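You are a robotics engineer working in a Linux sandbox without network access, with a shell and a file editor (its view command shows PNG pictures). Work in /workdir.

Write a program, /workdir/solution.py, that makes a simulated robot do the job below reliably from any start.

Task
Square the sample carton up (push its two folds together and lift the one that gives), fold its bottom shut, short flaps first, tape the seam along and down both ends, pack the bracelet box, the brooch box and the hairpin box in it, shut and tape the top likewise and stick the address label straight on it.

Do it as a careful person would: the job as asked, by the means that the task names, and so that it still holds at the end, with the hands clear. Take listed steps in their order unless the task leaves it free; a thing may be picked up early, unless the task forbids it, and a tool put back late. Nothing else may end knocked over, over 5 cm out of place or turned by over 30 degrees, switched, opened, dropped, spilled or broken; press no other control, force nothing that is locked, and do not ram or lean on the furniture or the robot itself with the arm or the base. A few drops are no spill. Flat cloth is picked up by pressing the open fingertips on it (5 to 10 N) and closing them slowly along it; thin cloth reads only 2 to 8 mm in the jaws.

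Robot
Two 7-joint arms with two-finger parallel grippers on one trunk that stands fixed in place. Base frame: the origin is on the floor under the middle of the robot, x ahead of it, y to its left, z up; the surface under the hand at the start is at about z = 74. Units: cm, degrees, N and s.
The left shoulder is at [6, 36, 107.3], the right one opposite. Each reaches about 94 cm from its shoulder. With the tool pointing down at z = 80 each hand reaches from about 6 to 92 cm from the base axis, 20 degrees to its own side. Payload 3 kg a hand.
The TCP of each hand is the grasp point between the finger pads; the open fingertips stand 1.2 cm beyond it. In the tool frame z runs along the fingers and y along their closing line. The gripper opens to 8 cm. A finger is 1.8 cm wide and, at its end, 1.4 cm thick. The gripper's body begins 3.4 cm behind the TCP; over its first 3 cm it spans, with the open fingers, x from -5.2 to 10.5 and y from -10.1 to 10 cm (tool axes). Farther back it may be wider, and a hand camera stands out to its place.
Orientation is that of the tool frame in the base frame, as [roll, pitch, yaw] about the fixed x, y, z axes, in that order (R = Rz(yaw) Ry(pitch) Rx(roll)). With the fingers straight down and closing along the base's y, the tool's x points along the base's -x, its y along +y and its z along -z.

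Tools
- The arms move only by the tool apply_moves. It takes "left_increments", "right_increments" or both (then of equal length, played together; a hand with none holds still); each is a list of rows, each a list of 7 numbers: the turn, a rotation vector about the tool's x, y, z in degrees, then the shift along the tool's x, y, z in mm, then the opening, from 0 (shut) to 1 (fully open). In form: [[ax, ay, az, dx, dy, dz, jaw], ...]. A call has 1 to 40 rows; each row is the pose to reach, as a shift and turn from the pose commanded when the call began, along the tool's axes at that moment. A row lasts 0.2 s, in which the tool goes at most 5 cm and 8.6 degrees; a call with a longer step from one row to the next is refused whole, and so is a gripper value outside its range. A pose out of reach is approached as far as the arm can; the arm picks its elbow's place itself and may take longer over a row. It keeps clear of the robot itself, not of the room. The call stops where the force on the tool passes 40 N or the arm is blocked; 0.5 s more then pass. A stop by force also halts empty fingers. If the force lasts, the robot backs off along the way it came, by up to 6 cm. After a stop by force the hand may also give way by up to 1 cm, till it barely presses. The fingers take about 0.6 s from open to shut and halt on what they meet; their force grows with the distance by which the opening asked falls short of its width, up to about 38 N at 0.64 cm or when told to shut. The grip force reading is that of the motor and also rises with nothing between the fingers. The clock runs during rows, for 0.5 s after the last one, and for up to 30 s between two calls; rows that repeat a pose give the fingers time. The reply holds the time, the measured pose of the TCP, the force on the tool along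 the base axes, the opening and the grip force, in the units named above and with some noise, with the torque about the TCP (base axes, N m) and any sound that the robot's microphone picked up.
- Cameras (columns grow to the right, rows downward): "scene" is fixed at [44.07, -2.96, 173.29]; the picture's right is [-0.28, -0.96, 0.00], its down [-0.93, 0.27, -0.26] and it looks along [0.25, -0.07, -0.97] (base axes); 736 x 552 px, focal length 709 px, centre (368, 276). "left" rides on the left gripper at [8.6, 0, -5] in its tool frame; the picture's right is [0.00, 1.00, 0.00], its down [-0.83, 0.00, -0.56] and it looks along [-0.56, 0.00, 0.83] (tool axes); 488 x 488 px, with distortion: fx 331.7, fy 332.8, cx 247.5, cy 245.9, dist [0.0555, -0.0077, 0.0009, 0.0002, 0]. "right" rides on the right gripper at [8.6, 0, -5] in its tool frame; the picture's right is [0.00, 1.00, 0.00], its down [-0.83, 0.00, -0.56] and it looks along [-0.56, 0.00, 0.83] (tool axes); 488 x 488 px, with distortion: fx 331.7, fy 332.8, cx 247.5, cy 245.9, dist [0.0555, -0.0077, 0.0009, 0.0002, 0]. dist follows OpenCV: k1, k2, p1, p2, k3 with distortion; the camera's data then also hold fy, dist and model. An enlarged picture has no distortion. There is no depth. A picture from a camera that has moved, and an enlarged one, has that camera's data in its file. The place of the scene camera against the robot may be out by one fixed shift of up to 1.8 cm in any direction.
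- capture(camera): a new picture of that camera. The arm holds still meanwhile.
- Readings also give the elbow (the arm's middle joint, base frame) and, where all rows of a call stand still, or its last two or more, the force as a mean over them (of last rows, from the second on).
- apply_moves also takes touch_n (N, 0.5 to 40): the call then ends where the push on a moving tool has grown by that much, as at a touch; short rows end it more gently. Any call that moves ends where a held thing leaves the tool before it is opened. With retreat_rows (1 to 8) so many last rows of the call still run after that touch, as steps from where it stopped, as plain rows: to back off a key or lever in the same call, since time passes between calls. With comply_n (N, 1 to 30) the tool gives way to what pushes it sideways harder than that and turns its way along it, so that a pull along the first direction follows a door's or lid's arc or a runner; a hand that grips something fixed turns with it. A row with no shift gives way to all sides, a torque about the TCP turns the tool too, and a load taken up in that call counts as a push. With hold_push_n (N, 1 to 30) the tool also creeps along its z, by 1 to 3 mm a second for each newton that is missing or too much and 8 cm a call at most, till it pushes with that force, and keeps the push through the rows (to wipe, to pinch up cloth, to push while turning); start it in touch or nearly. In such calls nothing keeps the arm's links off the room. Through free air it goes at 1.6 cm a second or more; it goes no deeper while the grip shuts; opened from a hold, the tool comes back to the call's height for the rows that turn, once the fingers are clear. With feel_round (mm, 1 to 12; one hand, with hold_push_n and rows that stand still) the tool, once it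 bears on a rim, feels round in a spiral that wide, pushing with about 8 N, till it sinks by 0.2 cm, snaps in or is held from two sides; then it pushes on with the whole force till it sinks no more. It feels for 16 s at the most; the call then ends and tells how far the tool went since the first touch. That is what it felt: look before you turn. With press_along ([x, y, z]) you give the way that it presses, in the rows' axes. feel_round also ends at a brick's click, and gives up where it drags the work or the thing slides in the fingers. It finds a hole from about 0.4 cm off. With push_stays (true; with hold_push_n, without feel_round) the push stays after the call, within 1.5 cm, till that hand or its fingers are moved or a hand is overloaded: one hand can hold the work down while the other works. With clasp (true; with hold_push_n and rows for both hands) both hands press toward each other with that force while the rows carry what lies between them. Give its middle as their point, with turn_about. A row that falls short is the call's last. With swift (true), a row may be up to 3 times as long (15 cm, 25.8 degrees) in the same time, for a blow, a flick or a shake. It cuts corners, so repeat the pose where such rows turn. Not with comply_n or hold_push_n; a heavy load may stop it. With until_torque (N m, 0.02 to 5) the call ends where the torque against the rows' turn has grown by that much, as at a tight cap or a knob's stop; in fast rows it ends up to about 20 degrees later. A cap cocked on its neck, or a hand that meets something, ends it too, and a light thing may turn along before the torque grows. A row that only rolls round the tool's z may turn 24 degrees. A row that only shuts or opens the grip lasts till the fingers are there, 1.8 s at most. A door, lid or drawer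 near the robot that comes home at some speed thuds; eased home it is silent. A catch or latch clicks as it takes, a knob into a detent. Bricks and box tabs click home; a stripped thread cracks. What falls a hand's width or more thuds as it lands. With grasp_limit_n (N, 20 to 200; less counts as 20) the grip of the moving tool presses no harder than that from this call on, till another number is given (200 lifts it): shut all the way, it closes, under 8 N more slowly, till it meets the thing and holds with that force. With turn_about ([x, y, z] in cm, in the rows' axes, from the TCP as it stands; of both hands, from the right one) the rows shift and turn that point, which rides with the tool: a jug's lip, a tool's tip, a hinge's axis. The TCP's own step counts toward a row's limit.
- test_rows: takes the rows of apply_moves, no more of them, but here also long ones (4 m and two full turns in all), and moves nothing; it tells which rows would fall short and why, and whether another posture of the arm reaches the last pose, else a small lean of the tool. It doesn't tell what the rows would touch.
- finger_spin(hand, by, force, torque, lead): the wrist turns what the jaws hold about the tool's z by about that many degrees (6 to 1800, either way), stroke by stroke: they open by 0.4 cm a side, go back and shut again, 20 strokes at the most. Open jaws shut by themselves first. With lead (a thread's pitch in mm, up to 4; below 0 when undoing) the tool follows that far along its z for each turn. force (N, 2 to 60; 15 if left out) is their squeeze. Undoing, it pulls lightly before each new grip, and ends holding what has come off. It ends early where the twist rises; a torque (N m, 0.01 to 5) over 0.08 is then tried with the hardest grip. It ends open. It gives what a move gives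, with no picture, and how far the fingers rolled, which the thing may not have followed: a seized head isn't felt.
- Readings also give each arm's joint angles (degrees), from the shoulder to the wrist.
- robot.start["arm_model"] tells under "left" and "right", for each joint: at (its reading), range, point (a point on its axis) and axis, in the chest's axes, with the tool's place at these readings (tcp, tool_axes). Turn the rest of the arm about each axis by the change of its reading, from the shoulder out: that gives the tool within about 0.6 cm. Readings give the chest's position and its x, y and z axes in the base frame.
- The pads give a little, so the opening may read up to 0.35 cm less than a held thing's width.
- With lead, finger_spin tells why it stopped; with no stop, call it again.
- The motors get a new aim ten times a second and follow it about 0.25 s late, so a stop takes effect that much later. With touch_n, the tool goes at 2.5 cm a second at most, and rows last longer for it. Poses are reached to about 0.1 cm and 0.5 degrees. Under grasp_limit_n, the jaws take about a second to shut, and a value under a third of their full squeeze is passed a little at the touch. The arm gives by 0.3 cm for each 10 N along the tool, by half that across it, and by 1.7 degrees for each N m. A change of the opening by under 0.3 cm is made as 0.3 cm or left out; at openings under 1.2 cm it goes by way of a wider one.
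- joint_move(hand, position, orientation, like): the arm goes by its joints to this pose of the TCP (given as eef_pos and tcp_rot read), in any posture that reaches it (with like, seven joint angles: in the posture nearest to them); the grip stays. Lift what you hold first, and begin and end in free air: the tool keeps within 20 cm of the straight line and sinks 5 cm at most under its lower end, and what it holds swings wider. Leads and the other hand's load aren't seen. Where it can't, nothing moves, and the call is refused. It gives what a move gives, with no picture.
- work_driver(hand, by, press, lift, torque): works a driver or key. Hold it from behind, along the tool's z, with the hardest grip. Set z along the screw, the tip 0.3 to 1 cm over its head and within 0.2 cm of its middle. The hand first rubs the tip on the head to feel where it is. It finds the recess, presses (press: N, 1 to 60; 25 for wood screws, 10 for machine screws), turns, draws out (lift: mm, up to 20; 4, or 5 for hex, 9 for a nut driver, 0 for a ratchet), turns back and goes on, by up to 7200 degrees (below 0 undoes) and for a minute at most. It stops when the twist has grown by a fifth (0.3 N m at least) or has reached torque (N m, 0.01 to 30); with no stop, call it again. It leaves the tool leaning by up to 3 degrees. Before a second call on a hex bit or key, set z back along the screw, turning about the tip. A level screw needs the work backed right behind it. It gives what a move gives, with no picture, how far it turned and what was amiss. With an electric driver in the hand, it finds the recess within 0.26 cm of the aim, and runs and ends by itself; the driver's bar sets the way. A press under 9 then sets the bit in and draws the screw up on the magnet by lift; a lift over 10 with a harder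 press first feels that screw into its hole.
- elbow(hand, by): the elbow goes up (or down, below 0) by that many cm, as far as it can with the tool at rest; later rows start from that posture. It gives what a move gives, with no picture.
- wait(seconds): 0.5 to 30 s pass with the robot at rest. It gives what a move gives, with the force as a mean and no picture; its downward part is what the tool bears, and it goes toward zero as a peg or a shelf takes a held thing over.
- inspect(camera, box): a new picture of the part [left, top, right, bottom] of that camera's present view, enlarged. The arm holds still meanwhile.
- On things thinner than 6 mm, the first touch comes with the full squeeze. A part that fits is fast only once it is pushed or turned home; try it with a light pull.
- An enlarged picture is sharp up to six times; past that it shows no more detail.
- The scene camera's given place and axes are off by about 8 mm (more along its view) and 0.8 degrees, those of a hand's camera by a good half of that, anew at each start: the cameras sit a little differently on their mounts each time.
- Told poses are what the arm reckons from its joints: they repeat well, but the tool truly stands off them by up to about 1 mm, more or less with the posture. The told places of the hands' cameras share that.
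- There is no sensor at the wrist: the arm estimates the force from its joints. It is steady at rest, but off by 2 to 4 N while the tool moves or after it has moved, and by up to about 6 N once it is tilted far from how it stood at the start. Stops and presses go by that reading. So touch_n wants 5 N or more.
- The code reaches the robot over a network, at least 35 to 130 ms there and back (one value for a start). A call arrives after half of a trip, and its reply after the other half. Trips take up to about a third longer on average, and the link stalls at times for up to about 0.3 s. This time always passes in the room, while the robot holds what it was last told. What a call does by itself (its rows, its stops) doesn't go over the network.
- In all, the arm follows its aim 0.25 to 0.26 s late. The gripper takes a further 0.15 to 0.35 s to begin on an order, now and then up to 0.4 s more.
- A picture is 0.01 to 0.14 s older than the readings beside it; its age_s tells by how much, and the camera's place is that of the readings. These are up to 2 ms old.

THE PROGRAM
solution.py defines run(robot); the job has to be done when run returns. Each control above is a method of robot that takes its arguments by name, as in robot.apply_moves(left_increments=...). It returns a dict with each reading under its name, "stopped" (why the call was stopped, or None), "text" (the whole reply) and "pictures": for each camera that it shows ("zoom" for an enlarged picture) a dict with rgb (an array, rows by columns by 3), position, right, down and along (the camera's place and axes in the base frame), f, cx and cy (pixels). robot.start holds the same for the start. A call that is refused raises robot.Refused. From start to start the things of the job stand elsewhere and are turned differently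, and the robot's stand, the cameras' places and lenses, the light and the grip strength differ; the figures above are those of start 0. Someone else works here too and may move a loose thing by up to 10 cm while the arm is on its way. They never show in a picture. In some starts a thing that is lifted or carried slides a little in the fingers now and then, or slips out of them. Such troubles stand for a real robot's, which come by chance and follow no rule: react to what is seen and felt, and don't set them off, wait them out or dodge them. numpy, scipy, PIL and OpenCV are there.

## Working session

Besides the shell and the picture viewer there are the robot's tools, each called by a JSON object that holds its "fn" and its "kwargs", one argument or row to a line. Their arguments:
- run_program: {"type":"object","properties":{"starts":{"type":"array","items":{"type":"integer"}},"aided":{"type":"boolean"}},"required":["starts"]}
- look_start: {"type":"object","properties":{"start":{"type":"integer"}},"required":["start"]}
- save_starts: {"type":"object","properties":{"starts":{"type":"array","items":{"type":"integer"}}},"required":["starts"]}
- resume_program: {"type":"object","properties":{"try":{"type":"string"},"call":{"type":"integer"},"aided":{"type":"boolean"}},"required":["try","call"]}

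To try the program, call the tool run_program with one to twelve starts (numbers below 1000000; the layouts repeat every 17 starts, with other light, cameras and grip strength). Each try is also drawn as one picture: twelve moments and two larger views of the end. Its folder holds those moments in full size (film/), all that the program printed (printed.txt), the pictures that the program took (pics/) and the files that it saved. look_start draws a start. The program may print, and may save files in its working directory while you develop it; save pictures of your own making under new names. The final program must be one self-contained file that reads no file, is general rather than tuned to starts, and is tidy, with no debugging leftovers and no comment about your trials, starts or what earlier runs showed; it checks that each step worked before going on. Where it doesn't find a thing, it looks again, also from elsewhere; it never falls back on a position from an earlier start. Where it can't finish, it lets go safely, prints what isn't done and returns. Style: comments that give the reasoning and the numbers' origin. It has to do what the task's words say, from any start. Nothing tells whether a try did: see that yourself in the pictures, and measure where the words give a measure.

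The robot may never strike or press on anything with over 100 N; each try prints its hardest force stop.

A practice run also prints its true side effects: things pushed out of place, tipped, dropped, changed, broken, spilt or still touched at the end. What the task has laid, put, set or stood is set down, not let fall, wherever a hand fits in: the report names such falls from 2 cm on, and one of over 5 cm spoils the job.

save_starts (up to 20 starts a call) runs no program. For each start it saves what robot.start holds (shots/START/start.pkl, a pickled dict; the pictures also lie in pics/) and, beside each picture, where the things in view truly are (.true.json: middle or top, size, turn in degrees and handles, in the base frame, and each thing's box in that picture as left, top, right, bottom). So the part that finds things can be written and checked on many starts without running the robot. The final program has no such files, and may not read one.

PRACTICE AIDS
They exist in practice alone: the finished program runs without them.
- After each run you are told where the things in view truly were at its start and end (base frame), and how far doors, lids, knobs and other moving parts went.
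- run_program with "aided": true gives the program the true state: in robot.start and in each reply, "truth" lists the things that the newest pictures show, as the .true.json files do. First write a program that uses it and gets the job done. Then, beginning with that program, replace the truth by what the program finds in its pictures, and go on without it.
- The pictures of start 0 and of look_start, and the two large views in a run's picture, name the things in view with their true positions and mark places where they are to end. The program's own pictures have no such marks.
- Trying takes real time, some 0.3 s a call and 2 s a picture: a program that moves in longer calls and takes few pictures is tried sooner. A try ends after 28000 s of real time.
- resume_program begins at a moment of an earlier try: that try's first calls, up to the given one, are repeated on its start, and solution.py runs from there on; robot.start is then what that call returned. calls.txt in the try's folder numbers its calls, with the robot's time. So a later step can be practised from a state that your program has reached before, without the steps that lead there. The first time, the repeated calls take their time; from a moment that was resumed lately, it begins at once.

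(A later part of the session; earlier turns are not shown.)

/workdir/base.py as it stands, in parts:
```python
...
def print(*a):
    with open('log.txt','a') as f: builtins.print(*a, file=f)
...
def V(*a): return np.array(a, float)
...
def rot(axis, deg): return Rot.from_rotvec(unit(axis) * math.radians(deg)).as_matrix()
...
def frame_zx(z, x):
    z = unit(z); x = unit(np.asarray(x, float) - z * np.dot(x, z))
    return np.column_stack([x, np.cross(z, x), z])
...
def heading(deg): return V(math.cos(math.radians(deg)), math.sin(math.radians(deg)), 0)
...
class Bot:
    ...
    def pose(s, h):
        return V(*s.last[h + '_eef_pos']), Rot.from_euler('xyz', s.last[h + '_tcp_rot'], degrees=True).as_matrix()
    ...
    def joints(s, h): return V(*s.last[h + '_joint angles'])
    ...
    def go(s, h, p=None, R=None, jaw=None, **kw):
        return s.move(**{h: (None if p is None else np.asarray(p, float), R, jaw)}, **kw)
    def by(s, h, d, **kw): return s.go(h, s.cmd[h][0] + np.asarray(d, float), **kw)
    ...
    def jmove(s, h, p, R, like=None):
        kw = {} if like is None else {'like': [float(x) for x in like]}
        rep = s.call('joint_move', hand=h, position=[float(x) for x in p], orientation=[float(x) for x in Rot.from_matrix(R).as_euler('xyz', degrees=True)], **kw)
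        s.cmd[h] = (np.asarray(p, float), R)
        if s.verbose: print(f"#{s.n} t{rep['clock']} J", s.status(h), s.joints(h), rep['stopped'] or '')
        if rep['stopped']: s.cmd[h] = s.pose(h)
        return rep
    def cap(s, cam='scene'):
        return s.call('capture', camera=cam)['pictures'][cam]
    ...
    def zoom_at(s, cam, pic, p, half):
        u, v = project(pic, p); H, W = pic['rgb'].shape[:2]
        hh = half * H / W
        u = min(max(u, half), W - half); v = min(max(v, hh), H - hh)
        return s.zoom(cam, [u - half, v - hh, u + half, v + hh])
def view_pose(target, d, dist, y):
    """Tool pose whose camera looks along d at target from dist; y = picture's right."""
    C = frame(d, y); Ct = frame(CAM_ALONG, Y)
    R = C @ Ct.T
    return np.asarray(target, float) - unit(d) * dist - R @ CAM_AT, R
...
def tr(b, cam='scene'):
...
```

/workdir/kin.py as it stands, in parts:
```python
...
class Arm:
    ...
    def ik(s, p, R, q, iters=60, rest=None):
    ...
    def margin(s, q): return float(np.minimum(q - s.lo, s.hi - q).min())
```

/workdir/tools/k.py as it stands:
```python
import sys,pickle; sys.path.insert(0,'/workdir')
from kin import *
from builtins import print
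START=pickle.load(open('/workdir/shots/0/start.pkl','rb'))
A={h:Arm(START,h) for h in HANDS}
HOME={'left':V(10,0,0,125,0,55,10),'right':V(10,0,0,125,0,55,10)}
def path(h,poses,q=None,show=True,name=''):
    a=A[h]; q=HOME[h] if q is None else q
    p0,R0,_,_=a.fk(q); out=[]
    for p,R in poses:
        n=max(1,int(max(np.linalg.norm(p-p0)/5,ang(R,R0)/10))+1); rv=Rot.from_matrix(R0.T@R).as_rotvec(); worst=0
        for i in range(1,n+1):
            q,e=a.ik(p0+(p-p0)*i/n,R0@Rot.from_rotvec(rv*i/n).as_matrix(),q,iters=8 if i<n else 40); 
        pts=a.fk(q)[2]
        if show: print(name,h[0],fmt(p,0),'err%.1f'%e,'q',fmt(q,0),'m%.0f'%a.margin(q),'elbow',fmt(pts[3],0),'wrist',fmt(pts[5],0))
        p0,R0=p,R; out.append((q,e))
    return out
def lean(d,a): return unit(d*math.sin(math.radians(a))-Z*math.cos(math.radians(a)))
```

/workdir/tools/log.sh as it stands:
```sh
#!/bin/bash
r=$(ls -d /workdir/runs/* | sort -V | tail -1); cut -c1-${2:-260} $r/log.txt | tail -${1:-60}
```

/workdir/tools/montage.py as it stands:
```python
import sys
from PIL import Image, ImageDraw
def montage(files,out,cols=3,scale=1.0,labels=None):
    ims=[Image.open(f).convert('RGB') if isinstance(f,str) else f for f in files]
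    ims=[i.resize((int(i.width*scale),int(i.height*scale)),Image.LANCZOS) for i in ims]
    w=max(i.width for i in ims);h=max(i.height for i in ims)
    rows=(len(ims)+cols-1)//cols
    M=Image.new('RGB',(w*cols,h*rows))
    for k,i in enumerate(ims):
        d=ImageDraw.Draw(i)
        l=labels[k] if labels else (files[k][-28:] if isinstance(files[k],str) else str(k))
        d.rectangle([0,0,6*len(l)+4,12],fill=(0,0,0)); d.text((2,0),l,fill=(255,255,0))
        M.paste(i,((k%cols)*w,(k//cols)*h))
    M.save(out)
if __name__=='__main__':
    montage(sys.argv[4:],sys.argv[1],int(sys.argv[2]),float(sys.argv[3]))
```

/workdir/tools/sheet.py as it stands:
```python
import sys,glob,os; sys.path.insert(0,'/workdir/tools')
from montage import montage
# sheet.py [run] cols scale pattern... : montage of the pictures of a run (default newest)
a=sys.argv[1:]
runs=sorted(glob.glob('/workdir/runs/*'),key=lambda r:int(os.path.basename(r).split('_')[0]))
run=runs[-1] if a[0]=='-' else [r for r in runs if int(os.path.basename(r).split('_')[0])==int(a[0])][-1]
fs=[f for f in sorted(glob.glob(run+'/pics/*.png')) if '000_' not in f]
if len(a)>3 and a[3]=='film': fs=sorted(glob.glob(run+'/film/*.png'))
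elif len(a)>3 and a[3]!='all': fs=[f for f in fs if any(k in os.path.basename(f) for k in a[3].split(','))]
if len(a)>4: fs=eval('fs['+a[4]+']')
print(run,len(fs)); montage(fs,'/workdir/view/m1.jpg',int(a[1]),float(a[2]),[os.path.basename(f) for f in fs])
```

View /workdir/view/m2.jpg

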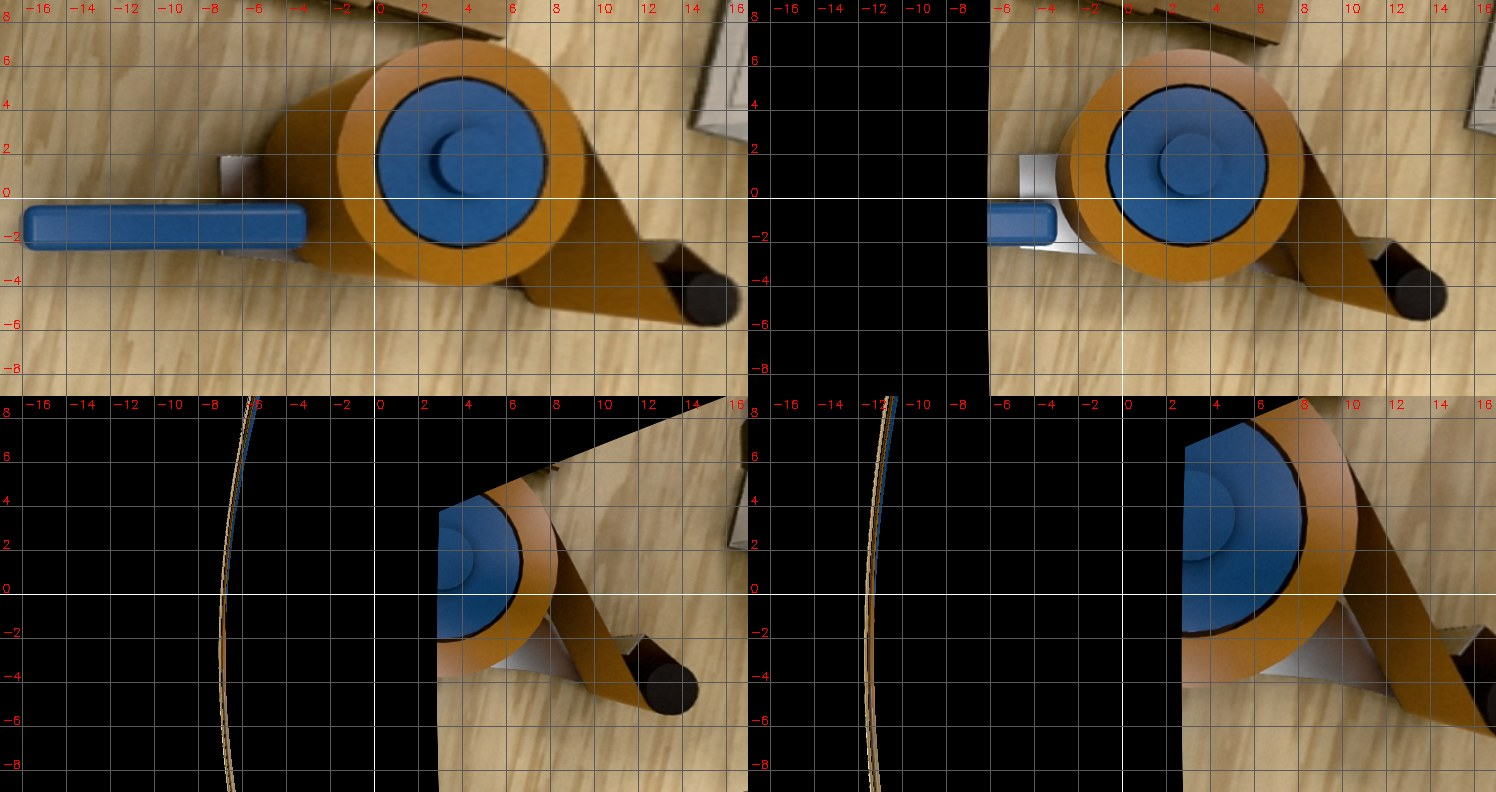

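View /workdir/view/m1.jpg

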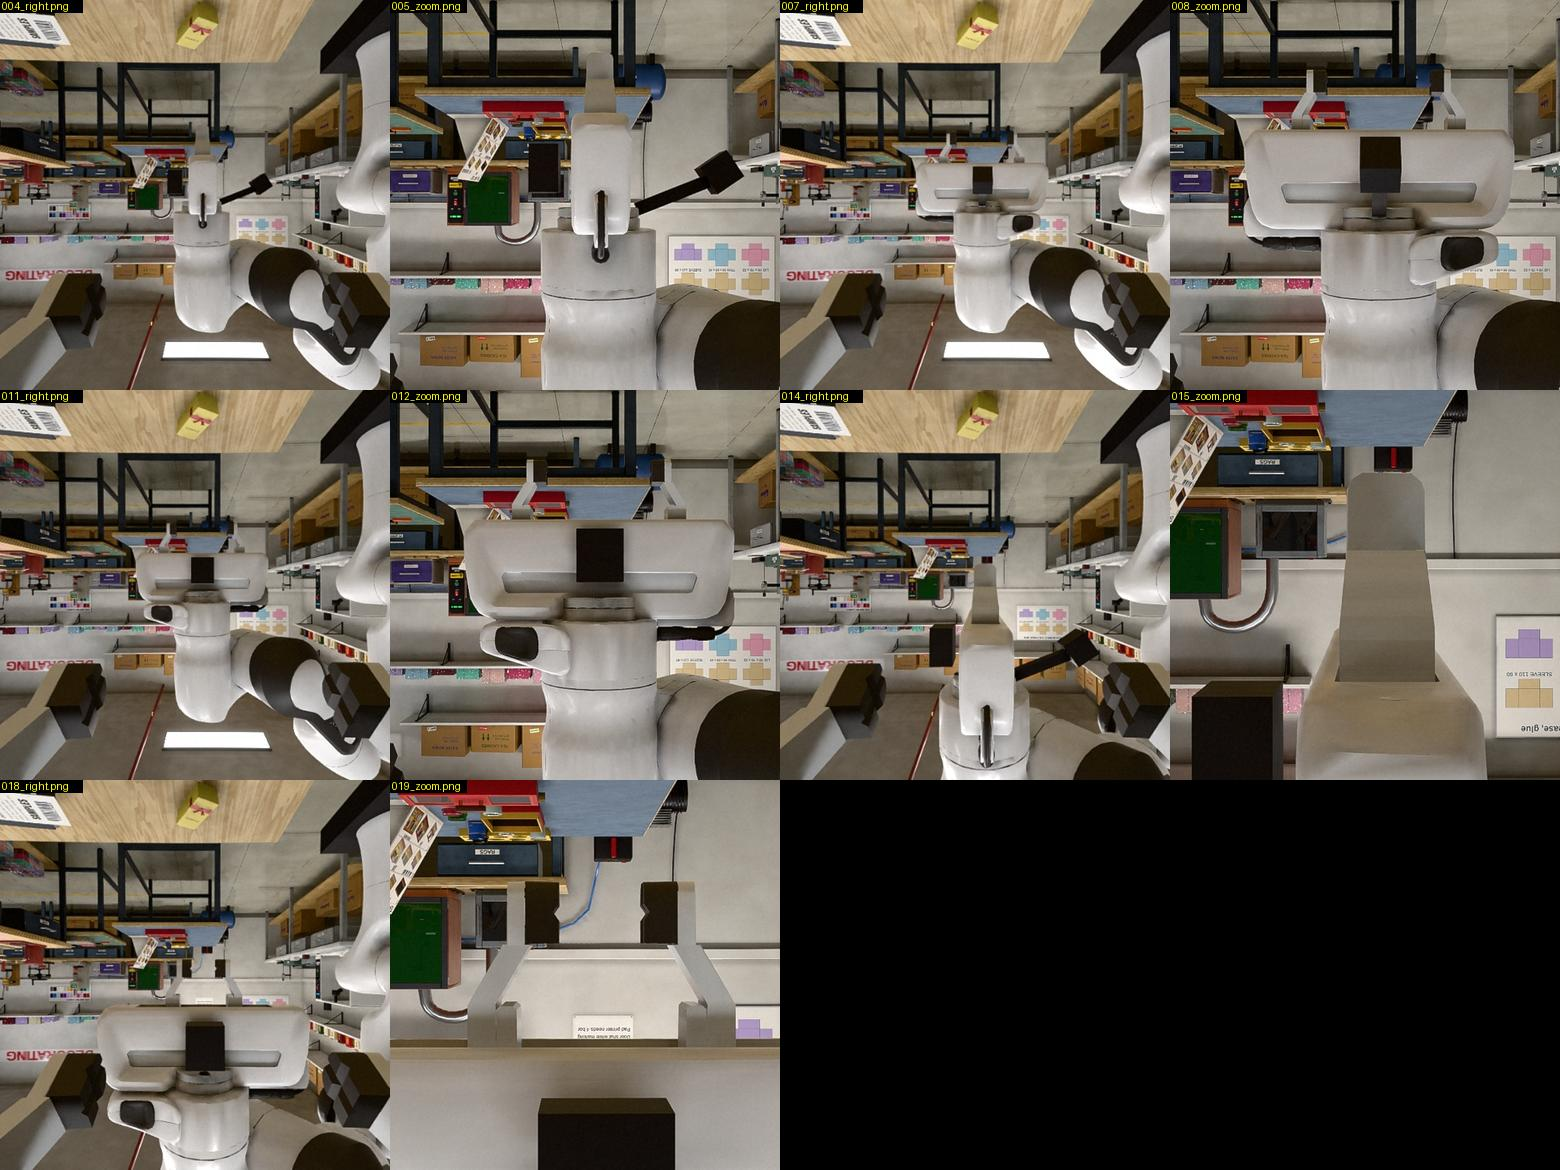

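```bash
cd /workdir && cat > tools/gunk.py <<'E'
import sys; sys.path.insert(0,'/workdir/tools')
from k import *
import itertools
from multiprocessing import Pool
ROLLER=V(23.2,-3.2,0)
def grip_T(s,gu=3.5):
    # tool frame in gun axes
    zt=V(math.sin(math.radians(s)),0,-math.cos(math.radians(s))); xt=V(math.cos(math.radians(s)),0,math.sin(math.radians(s)))
    return V(gu,0,0), frame_zx(zt,xt)
def gun_pose(roller,t,L,s):
    w=np.cross(Z,t); G=rot(w,L)@np.column_stack([-Z,-t,w])
    gp,gR=grip_T(s)
    return roller+G@(gp-ROLLER), G@gR
def test(a):
    cx,cy,psi,s,show=a
    t=heading(psi); c=V(cx,cy,84.3)
    gp,gR=grip_T(s); G=np.column_stack([heading(0),heading(90),Z])
    pick=(V(60,-57,76.9)+G@gp,G@gR)
    q0=V(-10,20,0,110,0,50,-165)
    q,e=A['right'].ik(*pick,q0,iters=100)
    poses=[(pick[0]+25*Z,pick[1]),gun_pose(c-14*t+3*Z,t,-15,s),gun_pose(c-12.6*t-5*Z,t,-15,s),gun_pose(c-11*t+1.2*Z,t,-15,s),gun_pose(c+1.2*Z,t,0,s),gun_pose(c+11*t+1.2*Z,t,20,s),gun_pose(c+12.6*t,t,55,s),gun_pose(c+12.6*t-7*Z,t,55,s),gun_pose(c+13.6*t-7*Z,t,20,s)]
    o=path('right',poses,q,show=show)
    return a,max(e for q,e in o),min(A['right'].margin(q) for q,e in o)
if __name__=='__main__':
    L=[(cx,cy,psi,s,False) for cx in (52,60) for cy in (-5,-15,-25) for psi in (180,165,150,135,120,90) for s in (29,45)]
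    with Pool(8) as P:
        for a,e,m in P.map(test,L): print(a[:4],'err%.1f m%.0f'%(e,m))
E
nproc; time python3 tools/gunk.py | column -c 200
```

```text
2bash: column: command not found
Exception ignored on flushing sys.stdout:
BrokenPipeError: [Errno 32] Broken pipe

real	0m5.571s
user	0m10.612s
sys	0m0.090s
```

```bash
cd /workdir && python3 tools/gunk.py | paste - - - - - - | tr -s '\t' ' '
```

```text
(52, -5, 180, 29) err19.4 m0 (52, -5, 180, 45) err21.9 m0 (52, -5, 165, 29) err35.8 m0 (52, -5, 165, 45) err6.4 m0 (52, -5, 150, 29) err17.7 m0 (52, -5, 150, 45) err0.0 m6
(52, -5, 135, 29) err7.2 m0 (52, -5, 135, 45) err2.6 m0 (52, -5, 120, 29) err4.1 m0 (52, -5, 120, 45) err20.4 m0 (52, -5, 90, 29) err31.6 m0 (52, -5, 90, 45) err31.0 m0
(52, -15, 180, 29) err41.2 m0 (52, -15, 180, 45) err38.9 m0 (52, -15, 165, 29) err36.6 m0 (52, -15, 165, 45) err21.9 m0 (52, -15, 150, 29) err20.1 m0 (52, -15, 150, 45) err1.8 m0
(52, -15, 135, 29) err15.6 m0 (52, -15, 135, 45) err0.7 m0 (52, -15, 120, 29) err1.7 m0 (52, -15, 120, 45) err7.8 m0 (52, -15, 90, 29) err26.1 m0 (52, -15, 90, 45) err34.8 m0
(52, -25, 180, 29) err24.9 m0 (52, -25, 180, 45) err31.5 m0 (52, -25, 165, 29) err42.3 m0 (52, -25, 165, 45) err49.6 m0 (52, -25, 150, 29) err18.5 m0 (52, -25, 150, 45) err18.3 m0
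(52, -25, 135, 29) err17.3 m0 (52, -25, 135, 45) err23.1 m0 (52, -25, 120, 29) err12.2 m0 (52, -25, 120, 45) err3.9 m0 (52, -25, 90, 29) err23.9 m0 (52, -25, 90, 45) err28.4 m0
(60, -5, 180, 29) err16.4 m0 (60, -5, 180, 45) err72.8 m0 (60, -5, 165, 29) err40.9 m0 (60, -5, 165, 45) err15.5 m0 (60, -5, 150, 29) err20.4 m0 (60, -5, 150, 45) err0.0 m4
(60, -5, 135, 29) err7.1 m0 (60, -5, 135, 45) err0.0 m15 (60, -5, 120, 29) err1.4 m0 (60, -5, 120, 45) err0.0 m27 (60, -5, 90, 29) err46.9 m0 (60, -5, 90, 45) err34.9 m0
(60, -15, 180, 29) err22.6 m0 (60, -15, 180, 45) err13.7 m0 (60, -15, 165, 29) err25.1 m0 (60, -15, 165, 45) err22.6 m0 (60, -15, 150, 29) err34.6 m0 (60, -15, 150, 45) err4.4 m0
(60, -15, 135, 29) err15.1 m0 (60, -15, 135, 45) err0.0 m7 (60, -15, 120, 29) err5.7 m0 (60, -15, 120, 45) err5.1 m0 (60, -15, 90, 29) err27.6 m0 (60, -15, 90, 45) err51.5 m0
(60, -25, 180, 29) err27.3 m0 (60, -25, 180, 45) err35.9 m0 (60, -25, 165, 29) err47.8 m0 (60, -25, 165, 45) err28.4 m0 (60, -25, 150, 29) err37.1 m0 (60, -25, 150, 45) err15.3 m0
(60, -25, 135, 29) err20.4 m0 (60, -25, 135, 45) err0.0 m0 (60, -25, 120, 29) err12.7 m0 (60, -25, 120, 45) err0.0 m6 (60, -25, 90, 29) err25.0 m0 (60, -25, 90, 45) err33.4 m0
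```

```bash
cd /workdir && python3 - <<'E'
import sys; sys.path.insert(0,'tools')
from gunk import *
for a in [(60,-5,135,45,True),(60,-5,135,29,True),(55,-10,180,29,True),(55,-10,90,29,True)]:
    print(a); test(a)
a=A['right']; print(a.pt,a.ax,a.tcp,a.q0)
E
```

```text
(60, -5, 135, 45, True)
 r [64 -57 102] err0.0 q [-100 35 73 129 -73 5 -151] m38 elbow [10 -57 132] wrist [43 -61 111]
 r [76 -21 106] err0.0 q [-50 41 68 108 2 25 -40] m58 elbow [27 -49 129] wrist [60 -32 116]
 r [75 -20 98] err0.0 q [-46 47 63 112 0 16 -42] m49 elbow [29 -50 126] wrist [59 -31 109]
 r [74 -19 104] err0.0 q [-50 40 69 113 3 20 -39] m53 elbow [26 -49 129] wrist [58 -30 115]
 r [62 -7 105] err0.0 q [-45 18 73 133 5 -1 -29] m32 elbow [20 -39 137] wrist [45 -18 114]
 r [50 5 105] err0.0 q [128 25 -75 133 65 -3 -57] m30 elbow [3 -19 135] wrist [29 0 113]
 r [41 14 98] err0.0 q [142 75 -78 132 38 8 -13] m22 elbow [-13 -10 114] wrist [21 5 102]
 r [41 14 91] err0.0 q [138 77 -71 131 27 3 3] m22 elbow [-12 -9 112] wrist [22 4 96]
 r [48 7 97] err0.0 q [108 26 -57 140 16 -18 -8] m15 elbow [7 -17 134] wrist [30 -5 104]
(60, -5, 135, 29, True)
 r [64 -57 102] err0.0 q [-102 41 83 126 -57 31 -165] m44 elbow [10 -59 131] wrist [46 -59 116]
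 r [76 -21 106] err0.0 q [-56 51 76 115 15 7 -57] m40 elbow [27 -53 126] wrist [57 -31 113]
 r [75 -20 98] err0.0 q [-53 59 72 117 13 -1 -63] m32 elbow [30 -54 121] wrist [56 -30 106]
 r [74 -19 104] err0.0 q [-55 51 77 120 16 1 -59] m34 elbow [27 -53 126] wrist [55 -29 111]
 r [62 -7 105] err0.0 q [-47 36 80 137 14 -23 -51] m10 elbow [25 -45 132] wrist [43 -17 110]
 r [50 5 105] err3.8 q [33 11 21 142 31 -33 -42] m0 elbow [16 -26 137] wrist [29 -5 107]
 r [41 14 98] err0.0 q [132 62 -65 135 48 -24 -29] m9 elbow [-8 -9 119] wrist [22 2 97]
 r [41 14 91] err0.0 q [131 74 -61 133 42 -25 -12] m8 elbow [-9 -7 112] wrist [23 0 91]
 r [48 7 97] err7.1 q [103 36 -57 143 1 -33 10] m0 elbow [8 -13 130] wrist [32 -9 100]
(55, -10, 180, 29, True)
 r [64 -57 102] err0.0 q [-102 41 83 126 -57 31 -165] m44 elbow [10 -59 131] wrist [46 -59 116]
 r [77 -10 106] err0.0 q [-31 63 67 74 8 62 -72] m36 elbow [35 -45 119] wrist [71 -29 115]
 r [76 -10 98] err0.0 q [-32 65 62 81 11 56 -80] m34 elbow [35 -46 117] wrist [70 -29 108]
 r [74 -10 104] err0.0 q [-36 58 66 85 13 57 -77] m41 elbow [34 -47 121] wrist [68 -29 114]
 r [58 -10 105] err0.0 q [-66 47 89 130 22 31 -94] m44 elbow [23 -54 129] wrist [49 -28 116]
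 r [40 -10 105] err0.0 q [-90 57 116 168 27 2 -109] m6 elbow [13 -61 128] wrist [28 -27 114]
 r [28 -10 98] err12.0 q [-69 71 80 174 -5 -33 -140] m0 elbow [24 -62 116] wrist [23 -25 102]
 r [28 -10 91] err10.0 q [-65 88 52 174 -17 -33 -161] m0 elbow [25 -62 103] wrist [18 -24 94]
 r [38 -10 97] err0.0 q [-79 64 97 173 22 -12 -119] m1 elbow [19 -62 122] wrist [26 -26 107]
(55, -10, 90, 29, True)
 r [64 -57 102] err0.0 q [-102 41 83 126 -57 31 -165] m44 elbow [10 -59 131] wrist [46 -59 116]
 r [55 -32 106] err0.0 q [-127 25 126 144 -161 11 -202] m3 elbow [6 -47 138] wrist [41 -40 121]
 r [55 -31 98] err1.2 q [-103 24 103 148 -164 25 -198] m0 elbow [11 -49 137] wrist [41 -38 114]
 r [55 -29 104] err0.0 q [-123 22 126 146 -159 16 -200] m5 elbow [8 -46 138] wrist [41 -37 120]
 r [55 -13 105] err8.3 q [-119 11 145 142 -115 30 -209] m0 elbow [10 -38 140] wrist [39 -20 120]
 r [55 5 105] err17.7 q [-92 -13 138 121 -80 43 -209] m0 elbow [12 -23 137] wrist [37 0 118]
 r [55 17 98] err28.8 q [-107 -40 164 91 -73 70 -209] m0 elbow [16 -12 127] wrist [36 17 109]
 r [55 17 91] err27.5 q [-108 -47 164 89 -73 68 -209] m0 elbow [17 -10 123] wrist [36 18 103]
 r [55 7 97] err14.7 q [-97 -25 145 117 -81 40 -209] m0 elbow [13 -17 133] wrist [38 4 111]
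[[  5.99 -36.   107.3 ]
 [  5.99 -36.   107.3 ]
 [  2.91 -36.22 138.75]
 [ 11.06 -35.21 139.55]
 [ 45.9  -31.   121.92]
 [ 45.9  -31.   121.92]
 [ 54.63 -29.95 111.22]] [[ 0.    0.    1.  ]
 [-0.07  1.    0.  ]
 [-0.1  -0.01  1.  ]
 [-0.12  0.99 -0.  ]
 [ 0.77  0.09 -0.63]
 [-0.12  0.99  0.  ]
 [-0.    0.   -1.  ]] [ 54.63 -29.95 101.22] [  4.1   -5.61   2.96 134.4    0.4   51.23   6.82]
```

```bash
cd /workdir && cat >> base.py <<'E'
ROLLER=V(23.2,-3.2,0)
def grip_T(s,gu=3.5,gw=0.45):
    zt=V(math.sin(math.radians(s)),0,-math.cos(math.radians(s))); xt=V(math.cos(math.radians(s)),0,math.sin(math.radians(s)))
    return V(gu,0,gw), frame_zx(zt,xt)
def gun_pose(roller,t,L,grip):
    w=np.cross(Z,t); G=rot(w,L)@np.column_stack([-Z,-t,w])
    return roller+G@(grip[0]-ROLLER), G@grip[1]
E
cat > solution.py <<'E'
import sys; sys.path.insert(0,'/workdir')
from base import *
def gt(b):
    g=b.truth['blue tape gun']; print('  gun',g['centre'],g['yaw'],g['tilt'],g.get('handles'),g['foot_top_z'],[k for k in b.seen if 'tape' in k])
def run(robot):
    b = Bot(robot)
    g=b.truth['blue tape gun']; H=V(*g['handles'][0]); G=rot(Z,g['yaw'])
    grip=grip_T(29)
    p,R=H+G@grip[0],G@grip[1]
    b.jmove('right',p+12*Z,R,like=[-30,20,10,110,0,50,-165])
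    pv,Rv=view_pose(V(62,-30,82),V(0.1,-1,-0.35),32,-X); b.jmove('left',pv,Rv)
    b.cap('right')
    b.go('right',p+1*Z,jaw=0.6); b.go('right',p-1*Z,touch_n=6,step=0.5)
    b.by('right',0.15*Z)
    b.grip('right',0,hold=4); b.cap('left'); gt(b)
    b.by('right',12*Z,step=1.5,hold=3); b.cap('left'); gt(b); b.cap('scene'); gt(b)
    b.by('right',13*Z)
    t=heading(135)
    b.go('right',*gun_pose(V(68,-34,82),t,0,grip),hold=3); print(b.joints('right')); b.cap('left'); gt(b); b.cap('right'); b.cap('scene'); gt(b)
E
```

```text
(no output)
```

{"fn": "run_program", "kwargs": {
  "starts": [4],
  "aided": true
}}

```text
start 4: the program ran to its end; ended at 25 s after 16 calls; force stops 0; side effects: sample gun is still touched; picture: runs/028_start4/film.png
truly, at the start (base frame, cm): sample carton middle [66.5, -14.0, 74.2], turned -93.0 degrees; bracelet box middle [68.0, 6.8, 75.6], turned 150.0 degrees; sample carton inside top [62.3, -13.8, 81.8], turned -93.0 degrees; brooch box middle [51.8, 11.8, 75.8], turned -61.0 degrees; hairpin box middle [51.0, 26.4, 75.5], turned 151.0 degrees; address label middle [78.5, 17.6, 81.5], turned -98.0 degrees; sample carton back bottom flap middle [57.1, -28.5, 75.1], turned to 0.0 degrees (shut 90.0, open 0.0); sample carton front bottom flap middle [57.9, -13.5, 74.2], turned to 0.0 degrees (shut 90.0, open 0.0); sample carton left bottom flap middle [58.5, -10.1, 74.8], turned to 0.0 degrees (shut 90.0, open 0.0); sample carton back wall middle [65.7, -29.0, 75.1], turned to 178.0 degrees (shut 90.0, open 0.0); sample carton left wall middle [66.7, -10.5, 74.8], turned to 2.0 degrees (shut 90.0, open 0.0); sample carton back top flap middle [74.3, -29.5, 75.1], turned to 0.0 degrees (shut 90.0,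 open 0.0); label feeder middle [81.0, 17.2, 77.7], turned -98.0 degrees; sample carton front top flap middle [75.2, -14.5, 74.2], turned to 0.0 degrees (shut 90.0, open 0.0); sample carton left top flap middle [75.0, -11.0, 74.8], turned to 0.0 degrees (shut 90.0, open 0.0); blue tape gun middle [68.7, -51.2, 76.9], turned 13.0 degrees
truly, at the end (base frame, cm): bracelet box middle [68.0, 6.8, 75.6], turned 150.0 degrees; sample carton inside top [62.3, -13.8, 81.8], turned -93.0 degrees; brooch box middle [50.8, 11.4, 75.8], turned -61.0 degrees; hairpin box middle [51.0, 26.4, 75.5], turned 151.0 degrees; address label middle [78.5, 17.6, 81.5], turned -98.0 degrees; blue tape gun middle [70.8, -38.2, 95.8], turned -133.0 degrees; sample carton left bottom flap middle [58.5, -10.1, 74.8], turned to 0.0 degrees (shut 90.0, open 0.0); sample carton left wall middle [66.7, -10.5, 74.8], turned to 2.0 degrees (shut 90.0, open 0.0); sample carton front bottom flap middle [57.9, -13.5, 74.2], turned to 0.0 degrees (shut 90.0, open 0.0); sample carton left top flap middle [75.0, -11.0, 74.8], turned to 0.0 degrees (shut 90.0, open 0.0); sample carton front top flap middle [75.2, -14.5, 74.2], turned to 0.0 degrees (shut 90.0, open 0.0); sample carton back bottom flap middle [57.1, -28.5, 75.1], turned to 0.0 degrees (shut 90.0, open 0.0); sample carton back wall middle [65.7, -29.0, 75.1], turned to 178.0 degrees (shut 90.0, open 0.0); sample carton back top flap middle [74.3, -29.5, 75.1], turned to 0.0 degrees (shut 90.0, open 0.0); label feeder middle [81.0, 17.2, 77.7], turned -98.0 degrees; leaflet middle [99.8, -21.3, 87.3], turned -91.0 degrees
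truly, parts that move: sample carton back bottom flap turns from 90 (shut) to 0 (open) degrees: 0 at the start, 0 to 0 on the way, 0 at the end; sample carton front bottom flap turns from 90 (shut) to 0 (open) degrees: 0 at the start, 0 to 0 on the way, 0 at the end; sample carton left bottom flap turns from 90 (shut) to 0 (open) degrees: 0 at the start, 0 to 0 on the way, 0 at the end; sample carton back wall turns from 90 (shut) to 0 (open) degrees: 178 at the start, 178 to 178 on the way, 178 at the end; sample carton left wall turns from 90 (shut) to 0 (open) degrees: 2 at the start, 2 to 2 on the way, 2 at the end; sample carton back top flap turns from 90 (shut) to 0 (open) degrees: 0 at the start, 0 to 0 on the way, 0 at the end; sample carton front top flap turns from 90 (shut) to 0 (open) degrees: 0 at the start, 0 to 0 on the way, 0 at the end; sample carton left top flap turns from 90 (shut) to 0 (open) degrees: 0 at the start, 0 to 0 on the way, 0 at the end
```

```bash
cd /workdir && tools/log.sh; python3 tools/sheet.py - 4 0.8 all
```

```text
#1 t5.6 J R [63.4 -54.2 89.4] e0.0/0 F[-0 2 -1] w8.0/0 [ -76.1   34.3   51.5  129.7  -39.     8.1 -189.9] 
#2 t8.6 J L [60.2 -6.8 86.0] e0.6/1 F[-1 -1 6] w8.0/0 [-19.4  71.   49.9 101.2  87.   58.4  12. ] 
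#4 t10.0 R [63.4 -54.2 78.5] e0.1/0 F[1 1 0] w4.8/0  the left wrist leant on something, up to 24 N
#5 t11.4 R [63.4 -54.3 76.5] e0.2/0 F[-2 0 5] w4.8/0  the left wrist leant on something, up to 18 N
#6 t12.1 R [63.4 -54.2 76.7] e0.2/0 F[-1 1 3] w4.8/0  the left wrist leant on something, up to 16 N
#7 t14.1 R [63.4 -54.2 76.6] e0.1/0 F[1 1 1] w2.2/28  the left wrist leant on something, up to 14 N
  gun [68.7, -51.2, 77.1] 13.0 3 [[60.0, -55.0, 76.6]] [73.3, 80.9] ['blue tape gun']
#9 t16.9 R [63.4 -54.2 88.5] e0.1/0 F[0 0 -5] w2.2/27  the left wrist leant on something, up to 10 N
  gun [68.7, -51.2, 89.0] 13.0 3 [[60.0, -55.0, 88.4]] [85.2, 92.8] ['blue tape gun']
  gun [68.7, -51.2, 89.0] 13.0 3 [[60.0, -55.0, 88.4]] [85.2, 92.8] ['blue tape gun']
#12 t18.6 R [63.3 -54.2 101.5] e0.1/0 F[-1 1 -5] w2.2/28  the left wrist leant on something, up to 7 N
#13 t24.4 R [69.9 -36.6 101.7] e0.0/0 F[1 1 -4] w2.2/28  the left wrist leant on something, up to 7 N
[ -78.8   45.3   81.3  126.8   40.8    9.4 -100.9]
  gun [70.8, -38.2, 95.8] -133.0 86 [[70.0, -36.5, 105.1]] [80.3, 111.3] ['blue tape gun']
  gun [70.8, -38.2, 95.8] -133.0 86 [[70.0, -36.5, 105.1]] [80.3, 111.3] ['blue tape gun']
/workdir/runs/028_start4 7
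```

View /workdir/view/m1.jpg

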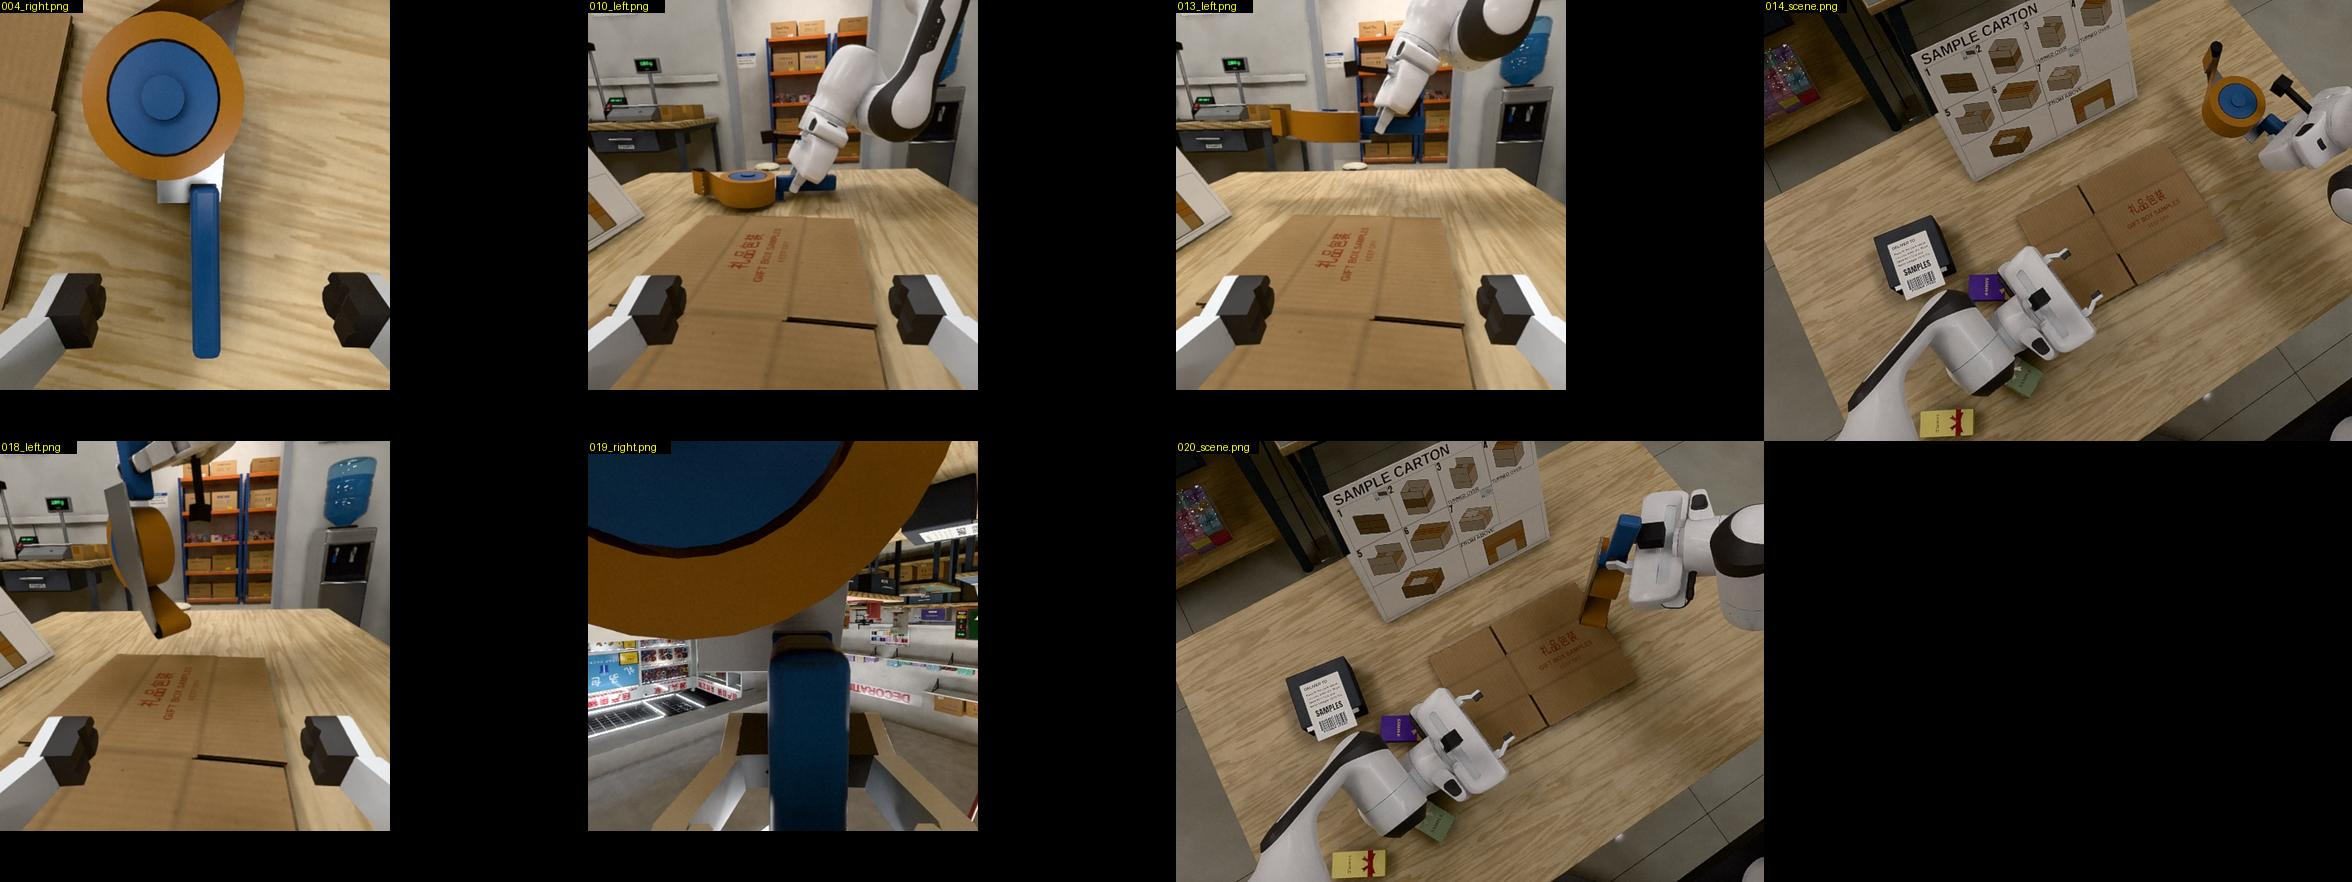

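```bash
cd /workdir
tail -4 runs/028_start4/calls.txt | cut -c1-150; cat > solution.py <<'E'
import sys; sys.path.insert(0,'/workdir')
from base import *
def gt(b):
    g=b.truth['blue tape gun']; print('  gun',g['centre'],g['yaw'],g['tilt'],g.get('handles'),g['foot_top_z'],[(k,b.truth[k]) for k in b.seen if 'tape' in k and 'gun' not in k])
def run(robot):
    b = Bot(robot); b.jaw['right']=0
    grip=grip_T(32,3.5,0); t=heading(135)
    p,R=b.pose('right'); 
    pv,Rv=view_pose(V(64,-30,77),V(-0.45,-0.7,-0.5),27,V(-1,0.6,0)); b.by('left',8*Z); b.go('left',pv,Rv)
    pic=b.cap('left')
    def look():
        r=b.cmd['right'][0]; b.zoom_at('left',pic,V(r[0]-2,r[1]+2,78),110); gt(b)
    b.by('right',-4*Z); b.by('right',-4*Z,touch_n=6,step=0.5); look()
    b.by('right',-0.2*Z,hold=3)
    for i in range(2):
        b.by('right',3*t,step=1); print(b.last['right_moment'])
    look()
    b.by('right',3*t,step=1)
    b.by('right',2*Z+2*t,step=1,hold=3); print(b.last['right_moment']); look()
    b.by('right',2*Z+2*t,step=1,hold=3); look()
    tr(b)
E
```

```text
13 24.4 s apply_moves
14 24.4 s capture
15 24.5 s capture
16 24.5 s capture
```

{"fn": "resume_program", "kwargs": {
  "try": "028_start4",
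  "call": 16,
  "aided": true
}}

```text
start 4: the program ran to its end; ended at 38 s after 16 calls; force stops 0; side effects: sample gun is still touched; sample label is still touched; picture: runs/029_start4/film.png
truly, at the start (base frame, cm): sample carton middle [66.5, -14.0, 74.2], turned -93.0 degrees; bracelet box middle [68.0, 6.8, 75.6], turned 150.0 degrees; sample carton inside top [62.3, -13.8, 81.8], turned -93.0 degrees; brooch box middle [51.8, 11.8, 75.8], turned -61.0 degrees; hairpin box middle [51.0, 26.4, 75.5], turned 151.0 degrees; address label middle [78.5, 17.6, 81.5], turned -98.0 degrees; sample carton back bottom flap middle [57.1, -28.5, 75.1], turned to 0.0 degrees (shut 90.0, open 0.0); sample carton front bottom flap middle [57.9, -13.5, 74.2], turned to 0.0 degrees (shut 90.0, open 0.0); sample carton left bottom flap middle [58.5, -10.1, 74.8], turned to 0.0 degrees (shut 90.0, open 0.0); sample carton back wall middle [65.7, -29.0, 75.1], turned to 178.0 degrees (shut 90.0, open 0.0); sample carton left wall middle [66.7, -10.5, 74.8], turned to 2.0 degrees (shut 90.0, open 0.0); sample carton back top flap middle [74.3, -29.5, 75.1], turned to 0.0 degrees (shut 90.0, open 0.0); label feeder middle [81.0, 17.2, 77.7], turned -98.0 degrees; sample carton front top flap middle [75.2, -14.5, 74.2], turned to 0.0 degrees (shut 90.0, open 0.0); sample carton left top flap middle [75.0, -11.0, 74.8], turned to 0.0 degrees (shut 90.0, open 0.0); blue tape gun middle [68.7, -51.2, 76.9], turned 13.0 degrees
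truly, at the end (base frame, cm): bracelet box middle [68.0, 6.8, 75.6], turned 150.0 degrees; sample carton inside top [62.3, -13.8, 81.9], turned -93.0 degrees; brooch box middle [50.8, 11.4, 75.8], turned -61.0 degrees; hairpin box middle [51.0, 26.4, 75.5], turned 151.0 degrees; address label middle [78.9, 17.4, 81.5], turned -96.0 degrees; blue tape gun middle [61.6, -29.0, 94.1], turned -136.0 degrees; sample carton left wall middle [66.7, -10.5, 74.8], turned to 2.0 degrees (shut 90.0, open 0.0); sample carton left bottom flap middle [58.5, -10.1, 74.8], turned to 0.0 degrees (shut 90.0, open 0.0); sample carton left top flap middle [75.0, -11.0, 74.8], turned to 0.0 degrees (shut 90.0, open 0.0); sample carton front bottom flap middle [57.9, -13.5, 74.2], turned to -0.0 degrees (shut 90.0, open 0.0); sample carton front top flap middle [75.2, -14.5, 74.2], turned to -0.0 degrees (shut 90.0, open 0.0); sample carton back wall middle [65.7, -29.0, 75.1], turned to 178.0 degrees (shut 90.0, open 0.0); sample carton back bottom flap middle [57.1, -28.5, 75.1], turned to 0.0 degrees (shut 90.0, open 0.0); sample carton back top flap middle [74.3, -29.5, 75.1], turned to 0.0 degrees (shut 90.0, open 0.0); label feeder middle [81.5, 17.1, 77.7], turned -96.0 degrees; leaflet middle [99.8, -21.3, 87.3], turned -91.0 degrees
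truly, parts that move: sample carton back bottom flap turns from 90 (shut) to 0 (open) degrees: 0 at the start, 0 to 0 on the way, 0 at the end; sample carton front bottom flap turns from 90 (shut) to 0 (open) degrees: 0 at the start, 0 to 0 on the way, -0 at the end; sample carton left bottom flap turns from 90 (shut) to 0 (open) degrees: 0 at the start, 0 to 0 on the way, 0 at the end; sample carton back wall turns from 90 (shut) to 0 (open) degrees: 178 at the start, 178 to 178 on the way, 178 at the end; sample carton left wall turns from 90 (shut) to 0 (open) degrees: 2 at the start, 2 to 2 on the way, 2 at the end; sample carton back top flap turns from 90 (shut) to 0 (open) degrees: 0 at the start, 0 to 0 on the way, 0 at the end; sample carton front top flap turns from 90 (shut) to 0 (open) degrees: 0 at the start, 0 to 0 on the way, -0 at the end; sample carton left top flap turns from 90 (shut) to 0 (open) degrees: 0 at the start, 0 to 0 on the way, 0 at the end
```

```bash
cd /workdir && tools/log.sh; python3 tools/sheet.py - 3 0.8 left,zoom
```

```text
#1 t25.7 L [59.8 -6.9 93.5] e0.1/0 F[-0 0 5] w8.0/0 
#2 t27.1 L [65.6 -10.5 88.9] e11.1/22 F[-1 -0 5] w8.0/0 row 5 (left hand): the arm was blocked (hand on something outside); the command the left wrist leant on something, up to 16 N
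#4 t28.1 R [70.0 -36.6 97.7] e0.1/0 F[0 1 -5] w2.2/28  the left wrist leant on something, up to 7 N
#5 t29.7 R [70.0 -36.6 96.3] e2.6/0 F[1 1 -4] w2.2/28 row 5 (right hand): the force on the tool changed by as much as was asked; the  the left wrist leant on something, up to 5 N
  gun [70.8, -38.2, 90.4] -136.0 86 [[70.1, -36.5, 99.7]] [74.8, 105.9] []
#7 t31.1 R [69.9 -36.7 96.2] e0.2/0 F[1 0 2] w2.2/28 
#8 t32.3 R [67.8 -34.6 96.3] e0.3/0 F[1 -2 5] w2.2/28 
[0.63, 0.34, 0.0]
#9 t33.4 R [65.7 -32.5 96.4] e0.4/0 F[2 -0 6] w2.2/28 
[0.51, 0.39, 0.1]
  gun [66.5, -34.1, 90.5] -137.0 86 [[65.8, -32.4, 99.8]] [74.9, 106.0] []
#11 t34.6 R [63.5 -30.4 96.5] e0.4/0 F[3 0 10] w2.2/28 
#12 t36.4 R [62.1 -28.8 98.0] e0.1/0 F[-0 0 -6] w2.2/28 
[0.56, 0.12, -0.14]
  gun [63.0, -30.4, 92.1] -136.0 86 [[62.2, -28.8, 101.5]] [76.6, 107.6] []
#14 t38.2 R [60.8 -27.4 100.0] e0.1/0 F[1 1 -5] w2.2/28  the left wrist leant on something, up to 5 N
  gun [61.6, -29.0, 94.1] -136.0 86 [[60.9, -27.4, 103.4]] [78.6, 109.6] []
   T in[62.3, -13.8, 81.9] -93.0 bb=0 bt=0 bw=178 fb=-0 ft=-0 lb=0 lt=0 lw=2
/workdir/runs/029_start4 5
```

View /workdir/view/m1.jpg

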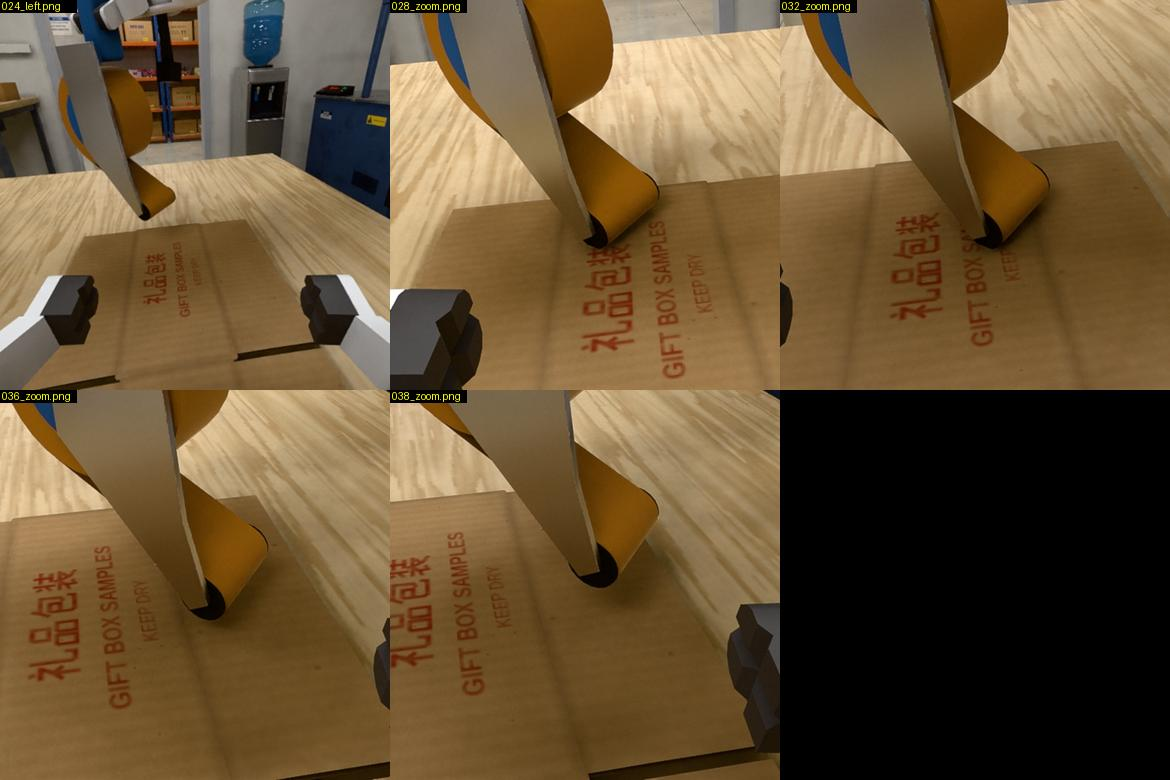

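```bash
cd /workdir && python3 tools/montage.py view/m1.jpg 4 0.8 runs/004_start4/pics/{008_zoom,012_zoom,017_right,019_right}.png runs/003_start4/pics/{013_zoom,016_zoom,020_zoom,015_right}.png
```

```text
(no output)
```

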